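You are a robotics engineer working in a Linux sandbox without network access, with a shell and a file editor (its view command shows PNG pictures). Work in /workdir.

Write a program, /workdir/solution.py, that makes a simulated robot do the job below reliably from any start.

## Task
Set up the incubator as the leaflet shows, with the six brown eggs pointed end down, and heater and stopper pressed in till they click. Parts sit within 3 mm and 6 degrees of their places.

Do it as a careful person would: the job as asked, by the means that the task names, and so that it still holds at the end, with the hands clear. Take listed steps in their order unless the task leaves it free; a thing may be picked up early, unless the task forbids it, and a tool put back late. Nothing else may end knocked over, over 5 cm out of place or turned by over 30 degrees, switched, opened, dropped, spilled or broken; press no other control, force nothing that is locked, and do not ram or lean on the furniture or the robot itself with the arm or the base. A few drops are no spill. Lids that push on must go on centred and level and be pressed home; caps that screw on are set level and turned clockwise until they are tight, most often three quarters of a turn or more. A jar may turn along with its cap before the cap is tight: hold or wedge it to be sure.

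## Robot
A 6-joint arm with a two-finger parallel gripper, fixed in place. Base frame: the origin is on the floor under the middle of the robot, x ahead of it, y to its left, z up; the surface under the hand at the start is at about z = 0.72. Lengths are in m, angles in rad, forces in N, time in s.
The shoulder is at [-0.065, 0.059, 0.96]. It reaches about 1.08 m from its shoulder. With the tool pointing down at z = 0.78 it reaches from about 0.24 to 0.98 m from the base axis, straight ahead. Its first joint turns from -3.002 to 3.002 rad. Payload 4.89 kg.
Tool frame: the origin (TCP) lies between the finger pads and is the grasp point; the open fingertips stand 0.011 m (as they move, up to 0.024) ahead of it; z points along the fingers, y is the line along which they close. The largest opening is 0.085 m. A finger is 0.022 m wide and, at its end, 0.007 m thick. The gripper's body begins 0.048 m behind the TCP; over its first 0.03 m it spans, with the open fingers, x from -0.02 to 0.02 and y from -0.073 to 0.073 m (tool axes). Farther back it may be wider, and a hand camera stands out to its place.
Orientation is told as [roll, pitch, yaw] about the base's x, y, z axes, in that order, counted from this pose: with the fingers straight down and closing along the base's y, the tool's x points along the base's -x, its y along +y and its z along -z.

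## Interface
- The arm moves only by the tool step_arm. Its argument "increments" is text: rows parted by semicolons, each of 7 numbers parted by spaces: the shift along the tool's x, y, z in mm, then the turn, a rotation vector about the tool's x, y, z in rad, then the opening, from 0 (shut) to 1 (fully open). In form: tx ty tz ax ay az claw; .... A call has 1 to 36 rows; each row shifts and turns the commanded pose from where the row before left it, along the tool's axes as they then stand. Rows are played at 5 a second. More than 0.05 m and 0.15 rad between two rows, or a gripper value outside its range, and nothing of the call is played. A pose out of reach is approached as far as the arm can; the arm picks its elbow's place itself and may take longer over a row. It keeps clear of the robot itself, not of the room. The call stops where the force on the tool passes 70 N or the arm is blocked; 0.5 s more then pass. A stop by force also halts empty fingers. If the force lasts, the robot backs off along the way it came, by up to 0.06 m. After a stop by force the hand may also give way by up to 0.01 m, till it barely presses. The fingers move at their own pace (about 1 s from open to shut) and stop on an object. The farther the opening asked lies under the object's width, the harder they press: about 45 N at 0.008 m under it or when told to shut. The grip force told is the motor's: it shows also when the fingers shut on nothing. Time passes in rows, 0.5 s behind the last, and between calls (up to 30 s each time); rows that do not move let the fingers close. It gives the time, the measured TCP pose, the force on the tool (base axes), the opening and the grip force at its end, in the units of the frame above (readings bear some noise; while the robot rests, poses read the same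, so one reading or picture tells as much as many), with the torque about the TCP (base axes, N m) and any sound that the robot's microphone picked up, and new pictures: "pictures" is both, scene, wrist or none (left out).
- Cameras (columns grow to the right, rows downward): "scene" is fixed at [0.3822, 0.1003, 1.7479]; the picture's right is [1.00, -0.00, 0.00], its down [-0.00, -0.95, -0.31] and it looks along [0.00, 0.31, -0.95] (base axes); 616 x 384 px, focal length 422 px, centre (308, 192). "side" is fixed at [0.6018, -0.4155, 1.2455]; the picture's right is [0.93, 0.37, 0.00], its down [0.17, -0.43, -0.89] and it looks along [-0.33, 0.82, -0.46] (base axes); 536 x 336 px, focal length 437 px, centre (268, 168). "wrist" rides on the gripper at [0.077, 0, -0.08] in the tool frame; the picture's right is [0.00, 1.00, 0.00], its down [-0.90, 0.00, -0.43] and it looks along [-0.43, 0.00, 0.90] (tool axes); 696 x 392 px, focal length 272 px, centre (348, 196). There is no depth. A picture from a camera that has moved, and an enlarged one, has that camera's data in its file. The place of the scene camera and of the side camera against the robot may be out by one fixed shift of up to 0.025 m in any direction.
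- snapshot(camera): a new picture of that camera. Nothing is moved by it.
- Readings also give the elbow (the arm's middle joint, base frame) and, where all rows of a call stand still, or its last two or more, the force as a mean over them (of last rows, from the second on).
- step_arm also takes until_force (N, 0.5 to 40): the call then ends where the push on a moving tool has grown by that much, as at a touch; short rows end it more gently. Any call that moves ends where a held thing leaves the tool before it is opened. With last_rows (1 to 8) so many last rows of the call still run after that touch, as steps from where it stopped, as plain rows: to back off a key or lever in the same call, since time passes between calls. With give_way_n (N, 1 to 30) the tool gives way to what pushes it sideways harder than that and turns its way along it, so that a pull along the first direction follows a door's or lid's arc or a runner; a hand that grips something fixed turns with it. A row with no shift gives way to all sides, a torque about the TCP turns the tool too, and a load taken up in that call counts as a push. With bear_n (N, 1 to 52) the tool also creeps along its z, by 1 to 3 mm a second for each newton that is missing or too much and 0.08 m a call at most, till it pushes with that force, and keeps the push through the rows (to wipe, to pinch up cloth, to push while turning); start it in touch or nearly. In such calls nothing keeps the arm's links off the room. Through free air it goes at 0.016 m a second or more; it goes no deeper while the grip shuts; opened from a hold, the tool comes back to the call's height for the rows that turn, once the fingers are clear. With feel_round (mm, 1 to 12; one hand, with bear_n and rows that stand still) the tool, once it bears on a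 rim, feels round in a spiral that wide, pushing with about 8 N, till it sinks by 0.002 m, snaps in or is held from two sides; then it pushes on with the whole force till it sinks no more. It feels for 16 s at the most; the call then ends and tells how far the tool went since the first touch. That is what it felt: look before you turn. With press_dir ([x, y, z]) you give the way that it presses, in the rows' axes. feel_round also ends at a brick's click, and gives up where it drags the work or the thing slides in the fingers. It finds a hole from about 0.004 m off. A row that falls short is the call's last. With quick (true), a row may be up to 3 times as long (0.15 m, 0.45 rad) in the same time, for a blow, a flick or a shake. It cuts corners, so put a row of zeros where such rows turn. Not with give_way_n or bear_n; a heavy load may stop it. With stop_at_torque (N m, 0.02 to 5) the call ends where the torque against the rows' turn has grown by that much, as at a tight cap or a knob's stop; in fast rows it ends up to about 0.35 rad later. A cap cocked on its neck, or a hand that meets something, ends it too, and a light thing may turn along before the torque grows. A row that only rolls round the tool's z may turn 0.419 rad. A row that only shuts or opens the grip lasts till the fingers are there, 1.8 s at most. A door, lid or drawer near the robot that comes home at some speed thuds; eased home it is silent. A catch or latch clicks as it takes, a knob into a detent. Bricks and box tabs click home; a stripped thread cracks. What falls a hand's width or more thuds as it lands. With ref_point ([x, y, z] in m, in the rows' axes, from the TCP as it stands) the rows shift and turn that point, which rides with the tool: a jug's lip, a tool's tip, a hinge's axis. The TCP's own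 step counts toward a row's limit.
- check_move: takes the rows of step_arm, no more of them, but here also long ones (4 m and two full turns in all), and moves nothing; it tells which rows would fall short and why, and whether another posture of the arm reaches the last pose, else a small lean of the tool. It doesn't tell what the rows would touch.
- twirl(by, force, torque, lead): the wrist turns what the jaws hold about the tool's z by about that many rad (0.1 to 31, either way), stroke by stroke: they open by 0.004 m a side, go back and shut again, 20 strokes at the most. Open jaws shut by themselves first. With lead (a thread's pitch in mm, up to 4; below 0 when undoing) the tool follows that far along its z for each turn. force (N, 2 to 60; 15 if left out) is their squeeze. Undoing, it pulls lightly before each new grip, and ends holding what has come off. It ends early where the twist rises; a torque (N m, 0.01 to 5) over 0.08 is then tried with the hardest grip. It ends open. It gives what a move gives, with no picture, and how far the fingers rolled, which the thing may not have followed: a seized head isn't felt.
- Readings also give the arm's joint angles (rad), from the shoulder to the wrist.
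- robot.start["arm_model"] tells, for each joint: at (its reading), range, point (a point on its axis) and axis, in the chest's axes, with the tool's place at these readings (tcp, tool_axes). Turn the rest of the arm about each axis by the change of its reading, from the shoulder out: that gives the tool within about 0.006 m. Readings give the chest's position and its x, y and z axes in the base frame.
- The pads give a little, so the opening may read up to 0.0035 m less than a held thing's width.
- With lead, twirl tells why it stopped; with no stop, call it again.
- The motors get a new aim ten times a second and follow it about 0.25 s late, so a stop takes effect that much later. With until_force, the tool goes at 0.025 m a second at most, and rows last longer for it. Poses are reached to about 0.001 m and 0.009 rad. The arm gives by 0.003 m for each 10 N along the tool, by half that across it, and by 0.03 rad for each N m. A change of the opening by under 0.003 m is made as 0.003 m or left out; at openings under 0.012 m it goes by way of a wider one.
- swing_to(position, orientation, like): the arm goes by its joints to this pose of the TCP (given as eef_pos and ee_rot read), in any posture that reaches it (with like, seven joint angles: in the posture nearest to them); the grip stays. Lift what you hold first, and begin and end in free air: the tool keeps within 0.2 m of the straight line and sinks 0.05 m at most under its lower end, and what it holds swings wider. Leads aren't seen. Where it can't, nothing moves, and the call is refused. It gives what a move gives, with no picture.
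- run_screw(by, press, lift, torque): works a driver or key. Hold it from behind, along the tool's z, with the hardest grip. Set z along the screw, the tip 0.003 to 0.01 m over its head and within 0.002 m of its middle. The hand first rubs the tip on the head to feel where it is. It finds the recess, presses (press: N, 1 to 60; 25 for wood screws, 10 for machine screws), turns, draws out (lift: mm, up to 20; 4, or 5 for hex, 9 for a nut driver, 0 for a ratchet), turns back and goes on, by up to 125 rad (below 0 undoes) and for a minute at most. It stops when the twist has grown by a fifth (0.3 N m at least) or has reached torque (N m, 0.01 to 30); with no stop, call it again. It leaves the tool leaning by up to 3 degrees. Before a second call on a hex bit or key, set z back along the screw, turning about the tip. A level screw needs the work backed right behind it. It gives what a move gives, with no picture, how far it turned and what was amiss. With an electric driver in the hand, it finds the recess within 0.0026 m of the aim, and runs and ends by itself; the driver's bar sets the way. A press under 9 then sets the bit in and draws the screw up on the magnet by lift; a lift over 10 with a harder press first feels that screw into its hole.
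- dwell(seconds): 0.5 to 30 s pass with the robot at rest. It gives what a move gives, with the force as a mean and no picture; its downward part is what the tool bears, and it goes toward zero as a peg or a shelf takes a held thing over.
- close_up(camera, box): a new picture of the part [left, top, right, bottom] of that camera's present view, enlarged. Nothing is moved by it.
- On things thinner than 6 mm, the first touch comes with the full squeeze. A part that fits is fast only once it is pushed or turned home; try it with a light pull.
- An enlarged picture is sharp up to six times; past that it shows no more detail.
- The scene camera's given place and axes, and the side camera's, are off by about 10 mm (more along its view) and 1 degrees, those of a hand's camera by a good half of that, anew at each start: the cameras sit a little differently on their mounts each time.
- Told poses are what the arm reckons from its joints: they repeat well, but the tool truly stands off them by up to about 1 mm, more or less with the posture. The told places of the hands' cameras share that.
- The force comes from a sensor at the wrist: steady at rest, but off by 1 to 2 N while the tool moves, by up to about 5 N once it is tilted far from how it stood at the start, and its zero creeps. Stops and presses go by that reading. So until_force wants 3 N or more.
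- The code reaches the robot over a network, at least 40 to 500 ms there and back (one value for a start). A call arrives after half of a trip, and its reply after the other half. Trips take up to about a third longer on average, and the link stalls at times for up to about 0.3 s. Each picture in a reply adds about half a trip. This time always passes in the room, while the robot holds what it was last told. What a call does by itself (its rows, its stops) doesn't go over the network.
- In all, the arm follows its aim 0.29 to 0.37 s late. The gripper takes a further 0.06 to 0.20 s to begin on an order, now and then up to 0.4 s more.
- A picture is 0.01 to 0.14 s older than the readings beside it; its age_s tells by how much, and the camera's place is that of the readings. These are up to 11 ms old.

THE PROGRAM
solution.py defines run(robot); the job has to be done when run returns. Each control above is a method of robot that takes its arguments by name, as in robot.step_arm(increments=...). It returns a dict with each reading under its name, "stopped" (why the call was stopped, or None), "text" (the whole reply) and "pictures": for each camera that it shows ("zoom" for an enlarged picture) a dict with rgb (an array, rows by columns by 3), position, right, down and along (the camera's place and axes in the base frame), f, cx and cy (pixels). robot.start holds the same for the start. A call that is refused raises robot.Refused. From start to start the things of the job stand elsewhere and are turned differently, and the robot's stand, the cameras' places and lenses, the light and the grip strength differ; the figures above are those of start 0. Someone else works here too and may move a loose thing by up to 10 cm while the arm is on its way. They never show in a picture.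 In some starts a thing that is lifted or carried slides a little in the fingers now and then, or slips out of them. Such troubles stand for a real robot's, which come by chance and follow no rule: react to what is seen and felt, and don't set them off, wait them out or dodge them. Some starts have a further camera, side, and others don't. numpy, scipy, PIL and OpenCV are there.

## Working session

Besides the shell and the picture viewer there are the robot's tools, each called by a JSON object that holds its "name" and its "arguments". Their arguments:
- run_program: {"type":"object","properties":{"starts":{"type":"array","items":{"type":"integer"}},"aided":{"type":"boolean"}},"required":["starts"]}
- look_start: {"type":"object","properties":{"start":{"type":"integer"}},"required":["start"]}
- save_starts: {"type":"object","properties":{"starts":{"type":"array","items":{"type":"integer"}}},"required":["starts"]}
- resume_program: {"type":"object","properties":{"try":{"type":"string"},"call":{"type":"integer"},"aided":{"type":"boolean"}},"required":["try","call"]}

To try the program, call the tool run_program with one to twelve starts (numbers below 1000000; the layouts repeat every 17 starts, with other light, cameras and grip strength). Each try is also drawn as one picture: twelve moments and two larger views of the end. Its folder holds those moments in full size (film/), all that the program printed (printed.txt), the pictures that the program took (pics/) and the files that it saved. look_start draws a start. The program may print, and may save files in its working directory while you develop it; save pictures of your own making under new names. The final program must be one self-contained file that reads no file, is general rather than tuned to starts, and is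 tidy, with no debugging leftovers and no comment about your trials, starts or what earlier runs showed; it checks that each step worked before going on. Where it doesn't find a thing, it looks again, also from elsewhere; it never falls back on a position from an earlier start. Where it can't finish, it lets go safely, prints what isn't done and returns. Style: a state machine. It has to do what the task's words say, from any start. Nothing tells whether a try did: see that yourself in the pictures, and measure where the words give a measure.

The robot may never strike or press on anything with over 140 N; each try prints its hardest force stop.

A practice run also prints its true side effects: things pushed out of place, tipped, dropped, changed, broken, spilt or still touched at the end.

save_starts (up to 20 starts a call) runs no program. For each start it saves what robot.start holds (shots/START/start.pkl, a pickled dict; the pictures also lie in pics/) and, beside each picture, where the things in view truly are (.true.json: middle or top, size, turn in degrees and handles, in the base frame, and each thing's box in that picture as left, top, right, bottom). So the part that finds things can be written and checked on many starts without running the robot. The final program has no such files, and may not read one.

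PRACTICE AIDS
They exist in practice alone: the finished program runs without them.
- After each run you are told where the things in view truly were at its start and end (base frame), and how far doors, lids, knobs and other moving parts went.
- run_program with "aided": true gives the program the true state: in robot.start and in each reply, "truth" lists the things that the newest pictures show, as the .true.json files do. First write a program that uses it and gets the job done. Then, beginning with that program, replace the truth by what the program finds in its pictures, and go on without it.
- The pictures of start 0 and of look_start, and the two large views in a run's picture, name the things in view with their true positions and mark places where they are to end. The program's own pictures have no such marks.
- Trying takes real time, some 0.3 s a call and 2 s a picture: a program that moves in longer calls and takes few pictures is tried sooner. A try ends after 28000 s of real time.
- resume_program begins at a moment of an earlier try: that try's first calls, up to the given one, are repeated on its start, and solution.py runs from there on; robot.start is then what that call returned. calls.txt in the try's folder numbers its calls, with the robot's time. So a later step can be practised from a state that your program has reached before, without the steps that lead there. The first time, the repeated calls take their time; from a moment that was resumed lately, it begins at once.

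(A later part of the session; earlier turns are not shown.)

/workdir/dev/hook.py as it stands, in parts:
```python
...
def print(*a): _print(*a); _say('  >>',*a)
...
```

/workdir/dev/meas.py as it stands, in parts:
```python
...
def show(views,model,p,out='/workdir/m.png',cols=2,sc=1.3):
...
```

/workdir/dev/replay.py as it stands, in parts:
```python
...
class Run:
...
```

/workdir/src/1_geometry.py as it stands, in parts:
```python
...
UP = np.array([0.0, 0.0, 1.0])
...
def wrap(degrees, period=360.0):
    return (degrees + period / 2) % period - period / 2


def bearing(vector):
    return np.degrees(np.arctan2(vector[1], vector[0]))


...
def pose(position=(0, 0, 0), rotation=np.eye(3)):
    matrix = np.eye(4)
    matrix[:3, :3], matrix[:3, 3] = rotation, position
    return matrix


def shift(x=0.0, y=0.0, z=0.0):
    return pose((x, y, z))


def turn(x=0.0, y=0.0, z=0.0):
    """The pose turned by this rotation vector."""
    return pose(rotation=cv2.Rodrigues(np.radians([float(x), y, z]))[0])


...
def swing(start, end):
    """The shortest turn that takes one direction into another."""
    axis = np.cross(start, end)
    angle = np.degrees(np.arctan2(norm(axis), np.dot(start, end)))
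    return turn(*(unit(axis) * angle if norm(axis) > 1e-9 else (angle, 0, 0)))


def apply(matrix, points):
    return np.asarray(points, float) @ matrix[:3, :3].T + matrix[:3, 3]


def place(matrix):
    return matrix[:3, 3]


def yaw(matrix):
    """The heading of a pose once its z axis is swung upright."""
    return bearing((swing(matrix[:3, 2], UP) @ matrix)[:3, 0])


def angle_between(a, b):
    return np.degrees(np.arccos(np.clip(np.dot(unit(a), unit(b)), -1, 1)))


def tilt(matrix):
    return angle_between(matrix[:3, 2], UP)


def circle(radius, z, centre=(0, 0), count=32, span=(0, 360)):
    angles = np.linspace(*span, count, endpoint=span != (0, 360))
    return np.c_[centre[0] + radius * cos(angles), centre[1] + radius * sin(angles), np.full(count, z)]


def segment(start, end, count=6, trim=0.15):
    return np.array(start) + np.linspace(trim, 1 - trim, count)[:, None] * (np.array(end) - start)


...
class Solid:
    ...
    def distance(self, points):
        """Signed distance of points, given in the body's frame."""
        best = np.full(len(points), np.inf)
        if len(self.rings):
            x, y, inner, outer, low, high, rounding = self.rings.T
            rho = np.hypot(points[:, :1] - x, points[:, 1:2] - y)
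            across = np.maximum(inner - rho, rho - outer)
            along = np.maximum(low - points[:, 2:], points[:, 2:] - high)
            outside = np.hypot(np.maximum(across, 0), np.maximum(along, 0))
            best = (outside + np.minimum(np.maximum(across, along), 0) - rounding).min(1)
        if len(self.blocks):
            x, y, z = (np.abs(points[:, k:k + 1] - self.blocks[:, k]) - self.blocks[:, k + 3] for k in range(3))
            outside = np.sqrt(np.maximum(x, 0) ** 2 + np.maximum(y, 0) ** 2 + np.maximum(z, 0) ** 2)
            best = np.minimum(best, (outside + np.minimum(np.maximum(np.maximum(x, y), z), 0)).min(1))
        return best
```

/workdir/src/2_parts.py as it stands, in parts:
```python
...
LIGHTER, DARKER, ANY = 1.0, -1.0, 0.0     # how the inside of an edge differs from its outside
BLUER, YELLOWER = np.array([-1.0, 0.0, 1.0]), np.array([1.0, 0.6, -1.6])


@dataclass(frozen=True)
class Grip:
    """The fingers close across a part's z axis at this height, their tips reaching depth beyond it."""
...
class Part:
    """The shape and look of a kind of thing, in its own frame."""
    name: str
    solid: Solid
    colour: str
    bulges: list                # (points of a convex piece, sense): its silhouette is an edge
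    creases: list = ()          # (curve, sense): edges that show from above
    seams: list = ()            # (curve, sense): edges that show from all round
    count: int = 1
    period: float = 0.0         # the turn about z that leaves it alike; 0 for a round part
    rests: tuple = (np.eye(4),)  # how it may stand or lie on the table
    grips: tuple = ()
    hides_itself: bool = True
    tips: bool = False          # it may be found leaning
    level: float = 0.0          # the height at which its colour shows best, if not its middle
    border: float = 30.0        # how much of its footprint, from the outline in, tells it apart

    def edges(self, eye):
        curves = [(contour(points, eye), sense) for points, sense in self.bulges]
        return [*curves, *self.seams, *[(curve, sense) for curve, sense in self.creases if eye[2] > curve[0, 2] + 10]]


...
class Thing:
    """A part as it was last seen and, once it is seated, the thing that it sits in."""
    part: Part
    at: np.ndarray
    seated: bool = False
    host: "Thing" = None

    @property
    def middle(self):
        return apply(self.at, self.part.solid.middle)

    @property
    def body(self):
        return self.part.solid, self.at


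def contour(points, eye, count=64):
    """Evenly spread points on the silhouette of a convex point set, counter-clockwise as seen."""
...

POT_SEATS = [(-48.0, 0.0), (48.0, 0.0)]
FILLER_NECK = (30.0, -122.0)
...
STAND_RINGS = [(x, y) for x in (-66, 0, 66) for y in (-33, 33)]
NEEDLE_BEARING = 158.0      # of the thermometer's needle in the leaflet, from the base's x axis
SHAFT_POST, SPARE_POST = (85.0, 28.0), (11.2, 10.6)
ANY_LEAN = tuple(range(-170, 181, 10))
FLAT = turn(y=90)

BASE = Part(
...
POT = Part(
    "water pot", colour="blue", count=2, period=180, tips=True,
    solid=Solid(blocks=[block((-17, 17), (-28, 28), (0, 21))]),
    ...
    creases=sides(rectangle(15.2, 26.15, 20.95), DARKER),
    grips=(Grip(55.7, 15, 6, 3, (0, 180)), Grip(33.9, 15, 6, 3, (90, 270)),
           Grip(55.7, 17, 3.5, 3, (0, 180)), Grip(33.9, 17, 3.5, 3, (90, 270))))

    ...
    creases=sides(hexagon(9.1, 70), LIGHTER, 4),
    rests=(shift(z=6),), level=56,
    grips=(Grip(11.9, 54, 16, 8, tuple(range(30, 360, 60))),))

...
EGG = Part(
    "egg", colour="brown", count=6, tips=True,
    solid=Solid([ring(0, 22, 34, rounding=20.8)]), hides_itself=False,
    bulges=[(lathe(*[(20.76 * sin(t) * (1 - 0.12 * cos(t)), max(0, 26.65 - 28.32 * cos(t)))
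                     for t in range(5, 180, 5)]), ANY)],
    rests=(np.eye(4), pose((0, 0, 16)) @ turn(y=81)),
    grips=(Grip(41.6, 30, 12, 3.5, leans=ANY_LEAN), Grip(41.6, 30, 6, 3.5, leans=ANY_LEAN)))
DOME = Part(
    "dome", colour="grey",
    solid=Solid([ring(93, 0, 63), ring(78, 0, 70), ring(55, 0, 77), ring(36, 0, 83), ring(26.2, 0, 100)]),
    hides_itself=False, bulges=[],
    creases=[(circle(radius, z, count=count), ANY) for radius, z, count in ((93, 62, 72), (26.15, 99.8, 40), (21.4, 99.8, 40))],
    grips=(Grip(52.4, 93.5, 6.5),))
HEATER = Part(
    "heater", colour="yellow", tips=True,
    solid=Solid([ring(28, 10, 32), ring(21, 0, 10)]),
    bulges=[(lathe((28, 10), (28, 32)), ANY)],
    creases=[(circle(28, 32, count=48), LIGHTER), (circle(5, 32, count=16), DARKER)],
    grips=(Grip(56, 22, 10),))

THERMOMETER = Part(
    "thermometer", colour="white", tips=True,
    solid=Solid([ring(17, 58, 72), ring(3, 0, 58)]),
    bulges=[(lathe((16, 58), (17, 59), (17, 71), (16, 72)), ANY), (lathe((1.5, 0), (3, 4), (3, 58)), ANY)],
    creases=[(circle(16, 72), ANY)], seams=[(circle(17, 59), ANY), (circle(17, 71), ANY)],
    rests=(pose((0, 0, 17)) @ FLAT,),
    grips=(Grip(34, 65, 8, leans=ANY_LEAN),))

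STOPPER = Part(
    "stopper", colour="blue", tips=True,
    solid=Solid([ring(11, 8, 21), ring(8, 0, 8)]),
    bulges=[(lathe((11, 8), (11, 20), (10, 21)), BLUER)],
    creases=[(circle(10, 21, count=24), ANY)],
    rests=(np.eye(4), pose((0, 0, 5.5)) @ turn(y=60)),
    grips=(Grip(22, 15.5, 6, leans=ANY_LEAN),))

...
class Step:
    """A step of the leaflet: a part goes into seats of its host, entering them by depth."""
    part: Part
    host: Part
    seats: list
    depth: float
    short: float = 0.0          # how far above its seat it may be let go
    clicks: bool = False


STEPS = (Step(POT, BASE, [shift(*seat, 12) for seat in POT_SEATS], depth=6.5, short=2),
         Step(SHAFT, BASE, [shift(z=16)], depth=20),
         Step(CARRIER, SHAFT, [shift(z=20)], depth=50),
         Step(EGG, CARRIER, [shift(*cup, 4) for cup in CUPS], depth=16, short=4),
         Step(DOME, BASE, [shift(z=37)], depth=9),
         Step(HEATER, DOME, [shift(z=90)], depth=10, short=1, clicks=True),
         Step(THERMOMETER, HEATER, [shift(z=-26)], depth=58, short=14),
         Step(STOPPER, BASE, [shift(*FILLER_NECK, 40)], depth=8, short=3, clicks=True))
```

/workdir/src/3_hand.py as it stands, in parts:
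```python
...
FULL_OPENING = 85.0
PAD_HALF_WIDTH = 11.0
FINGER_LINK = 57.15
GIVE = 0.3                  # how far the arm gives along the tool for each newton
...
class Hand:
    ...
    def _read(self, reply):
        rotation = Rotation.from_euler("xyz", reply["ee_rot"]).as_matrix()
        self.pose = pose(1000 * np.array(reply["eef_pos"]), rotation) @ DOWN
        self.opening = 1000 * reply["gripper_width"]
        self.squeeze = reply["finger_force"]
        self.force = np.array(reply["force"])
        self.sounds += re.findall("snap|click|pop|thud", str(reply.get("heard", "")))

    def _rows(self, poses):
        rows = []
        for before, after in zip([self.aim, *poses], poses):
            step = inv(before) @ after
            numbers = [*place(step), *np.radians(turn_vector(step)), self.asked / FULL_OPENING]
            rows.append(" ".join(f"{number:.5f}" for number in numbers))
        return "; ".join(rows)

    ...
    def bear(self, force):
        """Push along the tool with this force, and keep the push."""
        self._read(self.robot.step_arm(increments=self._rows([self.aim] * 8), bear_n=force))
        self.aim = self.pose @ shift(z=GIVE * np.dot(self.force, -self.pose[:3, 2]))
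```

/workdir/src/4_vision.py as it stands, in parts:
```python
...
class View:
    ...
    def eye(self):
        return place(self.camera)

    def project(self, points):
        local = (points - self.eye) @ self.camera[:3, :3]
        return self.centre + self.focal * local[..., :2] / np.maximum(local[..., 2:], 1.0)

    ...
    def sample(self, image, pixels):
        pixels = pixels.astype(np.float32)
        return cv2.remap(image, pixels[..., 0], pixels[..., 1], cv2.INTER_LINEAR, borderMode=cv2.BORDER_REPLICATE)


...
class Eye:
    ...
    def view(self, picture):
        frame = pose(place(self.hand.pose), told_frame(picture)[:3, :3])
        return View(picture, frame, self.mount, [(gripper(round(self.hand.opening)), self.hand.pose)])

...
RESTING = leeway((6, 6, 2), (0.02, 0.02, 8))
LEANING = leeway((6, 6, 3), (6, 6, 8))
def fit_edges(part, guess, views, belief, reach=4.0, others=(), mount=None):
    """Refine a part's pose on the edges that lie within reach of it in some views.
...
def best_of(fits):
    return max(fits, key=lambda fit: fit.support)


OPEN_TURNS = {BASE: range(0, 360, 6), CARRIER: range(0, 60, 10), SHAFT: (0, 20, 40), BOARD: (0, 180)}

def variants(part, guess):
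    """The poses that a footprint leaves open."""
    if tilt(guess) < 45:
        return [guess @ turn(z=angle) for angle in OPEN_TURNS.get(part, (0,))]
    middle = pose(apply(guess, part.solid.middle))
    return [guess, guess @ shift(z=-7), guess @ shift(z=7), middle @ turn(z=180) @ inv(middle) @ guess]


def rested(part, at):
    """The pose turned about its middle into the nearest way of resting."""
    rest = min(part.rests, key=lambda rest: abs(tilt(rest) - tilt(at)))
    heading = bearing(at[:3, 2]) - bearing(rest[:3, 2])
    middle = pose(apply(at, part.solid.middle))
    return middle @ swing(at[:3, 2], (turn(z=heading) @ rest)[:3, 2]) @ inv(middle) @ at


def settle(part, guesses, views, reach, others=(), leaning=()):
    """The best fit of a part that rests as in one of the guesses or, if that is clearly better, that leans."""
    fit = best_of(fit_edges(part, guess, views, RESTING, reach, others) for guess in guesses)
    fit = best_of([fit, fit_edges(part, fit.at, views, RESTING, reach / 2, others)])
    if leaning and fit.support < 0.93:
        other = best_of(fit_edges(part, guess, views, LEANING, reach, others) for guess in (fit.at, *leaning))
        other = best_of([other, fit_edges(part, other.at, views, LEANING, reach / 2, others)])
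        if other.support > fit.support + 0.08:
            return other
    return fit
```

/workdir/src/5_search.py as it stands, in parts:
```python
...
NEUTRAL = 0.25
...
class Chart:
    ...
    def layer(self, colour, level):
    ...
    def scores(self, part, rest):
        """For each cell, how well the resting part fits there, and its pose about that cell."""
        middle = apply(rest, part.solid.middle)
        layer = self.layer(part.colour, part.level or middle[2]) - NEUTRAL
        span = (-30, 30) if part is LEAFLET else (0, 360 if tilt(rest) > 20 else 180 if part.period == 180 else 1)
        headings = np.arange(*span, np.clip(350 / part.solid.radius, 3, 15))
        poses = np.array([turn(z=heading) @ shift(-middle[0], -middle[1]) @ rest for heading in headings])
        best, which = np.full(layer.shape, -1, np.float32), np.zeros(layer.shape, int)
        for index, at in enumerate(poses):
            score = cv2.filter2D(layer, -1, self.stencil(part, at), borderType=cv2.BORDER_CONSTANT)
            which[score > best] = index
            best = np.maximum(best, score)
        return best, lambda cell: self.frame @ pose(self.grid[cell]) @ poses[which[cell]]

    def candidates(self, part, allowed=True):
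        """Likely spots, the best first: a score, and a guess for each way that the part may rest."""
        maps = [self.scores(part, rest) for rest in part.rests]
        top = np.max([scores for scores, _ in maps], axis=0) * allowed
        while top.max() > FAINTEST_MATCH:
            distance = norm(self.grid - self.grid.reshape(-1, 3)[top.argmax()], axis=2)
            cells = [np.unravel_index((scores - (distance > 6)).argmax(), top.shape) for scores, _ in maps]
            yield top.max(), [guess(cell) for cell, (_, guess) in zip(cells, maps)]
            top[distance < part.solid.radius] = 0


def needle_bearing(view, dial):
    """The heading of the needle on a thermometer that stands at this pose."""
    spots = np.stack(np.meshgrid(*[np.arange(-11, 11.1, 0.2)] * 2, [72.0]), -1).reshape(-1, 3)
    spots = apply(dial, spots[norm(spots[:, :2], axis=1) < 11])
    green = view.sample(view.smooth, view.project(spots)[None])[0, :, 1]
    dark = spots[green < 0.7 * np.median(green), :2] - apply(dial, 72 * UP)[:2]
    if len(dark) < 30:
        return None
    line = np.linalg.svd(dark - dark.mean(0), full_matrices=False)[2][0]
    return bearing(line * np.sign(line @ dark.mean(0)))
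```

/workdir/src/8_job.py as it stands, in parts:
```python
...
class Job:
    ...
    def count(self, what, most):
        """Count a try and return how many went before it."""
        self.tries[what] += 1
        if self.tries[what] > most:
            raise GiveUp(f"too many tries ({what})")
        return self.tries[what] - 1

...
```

```bash
cd /workdir && mkdir -p old && cp -r src old/src_020 && python3 - <<'EOF'
import re
def sub(path, pairs):
    s=open(path).read()
    for a,b in pairs:
        assert s.count(a)==1,(path,a,s.count(a))
        s=s.replace(a,b)
    open(path,'w').write(s)

sub('src/1_geometry.py',[
('''def circle(radius''','''def levelled(matrix):
    return pose(place(matrix)) @ turn(z=yaw(matrix))


def raised(matrix, height):
    return shift(z=height) @ matrix


def circle(radius'''),
('''        return best
''','''        return best

    def bottom(self, at):
        return apply(at, self.corners)[:, 2].min()

    def top(self, at):
        return apply(at, self.corners)[:, 2].max()
'''),
])

sub('src/2_parts.py',[
('''    seams: list = ()            # (curve, sense): edges that show from all round
''','''    soles: list = ()            # (curve, sense): edges that show from below
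    seams: list = ()            # (curve, sense): edges that show from all round
'''),
('''    rests: tuple = (np.eye(4),)  # how it may stand or lie on the table
''','''    rests: tuple = (UPRIGHT,)   # how it stands or lies on the table as a rule
    upsets: tuple = ()          # how else it may land when it falls
'''),
('''    tips: bool = False          # it may be found leaning
    level: float = 0.0          # the height at which its colour shows best, if not its middle
''','''    level: float = 0.0          # the height at which its colour shows best as it stands, if not its middle
'''),
('''        curves = [(contour(points, eye), sense) for points, sense in self.bulges]
        return [*curves, *self.seams, *[(curve, sense) for curve, sense in self.creases if eye[2] > curve[0, 2] + 10]]
''','''        return [*[(contour(points, eye), sense) for points, sense in self.bulges], *self.seams,
                *[(curve, sense) for curve, sense in self.creases if eye[2] > curve[0, 2] + 10],
                *[(curve, sense) for curve, sense in self.soles if eye[2] < curve[0, 2] - 10]]
'''),
('''    seated: bool = False
    host: "Thing" = None
''','''    seated: bool = False
    host: "Thing" = None
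    clicked: bool = False
'''),
('''np.array([1.0, 0.6, -1.6])
''','''np.array([1.0, 0.6, -1.6])
UPRIGHT = np.eye(4)
'''),
('''BLUER, YELLOWER = np.array([-1.0, 0.0, 1.0]), np.array([1.0, 0.6, -1.6])''','''BLUER = np.array([-1.0, 0.0, 1.0])'''),
('''NEEDLE_BEARING = 158.0      # of the thermometer's needle in the leaflet, from the base's x axis
''','''DIAL_TICKS, DIAL_GAP, DIAL_NEEDLE = range(-30, 211, 20), range(230, 311, 20), 153.5
'''),
('''FLAT = turn(y=90)
''',''''''),
('''POT_SEATS = [''','''def lying(angle, height):
    """A part tipped over by an angle, with its foot at this height."""
    return shift(z=height) @ turn(y=angle)


POT_SEATS = ['''),
('''count=2, period=180, tips=True,''','''count=2, period=180,'''),
('''    grips=(Grip(55.7, 15, 6, 3, (0, 180)), Grip(33.9, 15, 6, 3, (90, 270)),
           Grip(55.7, 17, 3.5, 3, (0, 180)), Grip(33.9, 17, 3.5, 3, (90, 270))))''',
'''    upsets=(lying(90, 17), lying(180, 21)),
    grips=(Grip(55.7, 15, 6, 3, (0, 180)), Grip(33.9, 15, 6, 3, (90, 270)),
           Grip(55.7, 17, 3.5, 3, (0, 180)), Grip(33.9, 17, 3.5, 3, (90, 270)),
           Grip(55.7, 15, 4, 3, (0, 180), ANY_LEAN), Grip(55.7, 8, 4, 3, (0, 180), ANY_LEAN))) '''.rstrip()),
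('''    rests=(shift(z=6),), level=56,
    grips=(Grip(11.9, 54, 16, 8, tuple(range(30, 360, 60))),))''',
'''    rests=(shift(z=6),), upsets=(lying(90, 6),), level=56,
    grips=(Grip(11.9, 54, 16, 8, tuple(range(30, 360, 60))), Grip(13.2, 54, -0.5, 8, tuple(range(0, 360, 60)), (-60, 60))))'''),
('''count=6, tips=True,''','''count=6,'''),
('''    rests=(np.eye(4), pose((0, 0, 16)) @ turn(y=81)),''','''    rests=(UPRIGHT, lying(81, 16)), upsets=(lying(180, 55),),'''),
('''"heater", colour="yellow", tips=True,''','''"heater", colour="yellow",'''),
('''    grips=(Grip(56, 22, 10),))''','''    soles=[(circle(21, 0), DARKER)],
    upsets=(lying(90, 28), lying(180, 32)),
    grips=(Grip(56, 22, 10), Grip(56, 19, 6, leans=ANY_LEAN)))'''),
('''"thermometer", colour="white", tips=True,''','''"thermometer", colour="white",'''),
('''    rests=(pose((0, 0, 17)) @ FLAT,),
    grips=(Grip(34, 65, 8, leans=ANY_LEAN),))''','''    rests=(lying(90, 17), lying(76, 2.2)), upsets=(lying(180, 72),),
    grips=(Grip(34, 65, 8, leans=ANY_LEAN), Grip(34, 65, 4, leans=ANY_LEAN),
           Grip(6, 42, 5, 3, leans=ANY_LEAN), Grip(6, 26, 5, 3, leans=ANY_LEAN)))'''),
('''"stopper", colour="blue", tips=True,''','''"stopper", colour="blue",'''),
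('''    rests=(np.eye(4), pose((0, 0, 5.5)) @ turn(y=60)),
    grips=(Grip(22, 15.5, 6, leans=ANY_LEAN),))''','''    soles=[(circle(7.5, 0, count=24), DARKER)],
    rests=(UPRIGHT, lying(60, 5.5)), upsets=(lying(90, 11), lying(180, 21)),
    grips=(Grip(22, 15.5, 6, leans=ANY_LEAN), Grip(22, 14, 3, leans=ANY_LEAN), Grip(22, 11, 2, leans=ANY_LEAN)))'''),
('''    clicks: bool = False

''','''    clicks: bool = False
    reviews: tuple = ()         # the parts to look over from all sides once the step is done

'''),
('''[shift(z=20)], depth=50''','''[shift(z=20.8)], depth=50'''),
('''depth=16, short=4)''','''depth=16, short=4, reviews=(EGG,))'''),
('''[shift(z=90)], depth=10''','''[shift(z=90.3)], depth=10'''),
('''[shift(z=-26)], depth=58''','''[shift(z=-26.4)], depth=58'''),
('''depth=8, short=3, clicks=True))''','''depth=8, short=3, clicks=True,
              reviews=(DOME, HEATER, THERMOMETER, STOPPER)))'''),
])

sub('src/3_hand.py',[
('''PAD_HALF_WIDTH = 11.0
''',''),
('''        self.aim = self.pose @ shift(z=GIVE * np.dot(self.force, -self.pose[:3, 2]))
''','''        self.aim = self.pose @ shift(z=GIVE * np.dot(self.force, -self.pose[:3, 2]))

    def feel_round(self, radius, force):
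        """Feel for a hole round the spot where the load touches, and push it down there."""
        self._read(self.robot.step_arm(increments=self._rows([self.aim] * 3), bear_n=force, feel_round=radius,
                                       press_dir=[round(float(-value), 4) for value in self.aim[2, :3]]))
        self.aim = self.pose.copy()
'''),
])

s=open('src/4_vision.py').read()
i=s.index('def variants(')
s=s[:i]+'''def variants(part, guess):
    """The poses that a footprint leaves open."""
    if not 45 < tilt(guess) < 135:
        return [guess @ turn(z=angle) for angle in OPEN_TURNS.get(part, (0,))]
    middle = pose(apply(guess, part.solid.middle))
    return [guess, guess @ shift(z=-7), guess @ shift(z=7), middle @ turn(z=180) @ inv(middle) @ guess]


def rested(part, at, rests):
    """The pose turned about its middle into the nearest of some ways of resting."""
    up, middle = at[2, :3], pose(part.solid.middle)
    ups = [apply(turn(z=twist), rest[2, :3]) for rest in rests
           for twist in (np.arange(0, 360, part.period) if part.period else [bearing(up) - bearing(rest[2, :3])])]
    return at @ middle @ swing(max(ups, key=up.dot), up) @ inv(middle)


def refit(part, guesses, views, belief, reach, others=()):
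    """The best fit from any of some guesses, polished."""
    fit = best_of(fit_edges(part, guess, views, belief, reach, others) for guess in guesses)
    return best_of([fit, fit_edges(part, fit.at, views, belief, reach / 2, others)])


def settle(part, guesses, views, reach, others=(), leaning=()):
    """The best fit of a part that rests as in one of the guesses or, if the views show that it does, that leans."""
    fit = refit(part, guesses, views, RESTING, reach, others)
    if leaning:
        other = refit(part, [fit.at, *leaning], views, LEANING, reach, others)
        plain = len(views) > 1 and angle_between(other.at[:3, 2], fit.at[:3, 2]) > 3
        if other.support > fit.support + (-0.01 if plain else 0.08):
            return other
    return fit
'''
open('src/4_vision.py','w').write(s)

s=open('src/5_search.py').read()
i=s.index('def needle_bearing(')
s=s[:i]+'''def dial_heading(view, at):
    """The heading of an upright thermometer, from its dial's ticks and needle; None if they do not show."""
    def darkness(radii):
        spots = np.stack([circle(radius, 0, apply(at, 72 * UP)[:2], 720) for radius in radii]) + apply(at, 72 * UP)[2] * UP
        green = np.log(view.sample(view.smooth, view.project(spots))[..., 1].mean(0) + 4)
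        return np.median(green) - green

    def along(profile, angles):
        return np.mean([np.roll(profile, -round(2 * angle)) for angle in angles], axis=0)

    scale = darkness((12.2, 12.8, 13.4))
    ticks = along(scale, np.add.outer(DIAL_TICKS, np.arange(-2, 2.1, 0.5)).ravel())
    needle = along(darkness((5, 6, 7, 8)), DIAL_NEEDLE + np.arange(-8, 8.1, 0.5))
    best = np.argmax(ticks - along(scale, DIAL_GAP).clip(0) / 2 + needle)
    return best / 2 if ticks[best] > 0.05 else None
'''
s=s.replace('''        layer = self.layer(part.colour, part.level or middle[2]) - NEUTRAL
''','''        layer = self.layer(part.colour, part.level if part.level and tilt(rest) < 45 else middle[2]) - NEUTRAL
''').replace('''    def candidates(self, part, allowed=True):''','''    def candidates(self, part, rests=(UPRIGHT,), allowed=True):''').replace('''for rest in part.rests]''','''for rest in rests]''')
open('src/5_search.py','w').write(s)
EOF
cat > t.py <<'EOF'
exec(open('dev/replay.py').read())
for d in sorted(glob.glob('runs/019_*')+glob.glob('runs/020_*')):
    r=Run(d.split('/')[1]); out=[]
    for i,f in enumerate(r.log):
        if f['part']=='thermometer' and f['state']=='verify':
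            f=r.fit(i); out.append([None if (h:=dial_heading(v,f.at)) is None else wrap(h) for v in f.views])
    print(d,out)
EOF
python3 t.py
```

```text
runs/019_start0 [[np.float64(-70.0), np.float64(-70.5)], [np.float64(-43.0), np.float64(-43.5)]]
runs/019_start1 [[None, np.float64(104.0)], [np.float64(-46.0), np.float64(-44.5)], [np.float64(-52.5), np.float64(-52.5)], [np.float64(-43.0), np.float64(-43.5)]]
runs/020_start19 [[np.float64(-43.0), np.float64(-46.0)]]
runs/020_start21 []
runs/020_start23 [[None, np.float64(121.0)], [np.float64(-42.5), np.float64(-40.5)], [np.float64(-52.5), np.float64(-52.0)]]
runs/020_start24 [[np.float64(73.5), np.float64(132.0)], [np.float64(-44.0), np.float64(-43.0)], [np.float64(-49.5), np.float64(-49.0)]]
runs/020_start25 []
runs/020_start26 []
runs/020_start28 [[np.float64(-82.0), np.float64(117.0)], [np.float64(-45.5), np.float64(-44.5)]]
runs/020_start30 []
```

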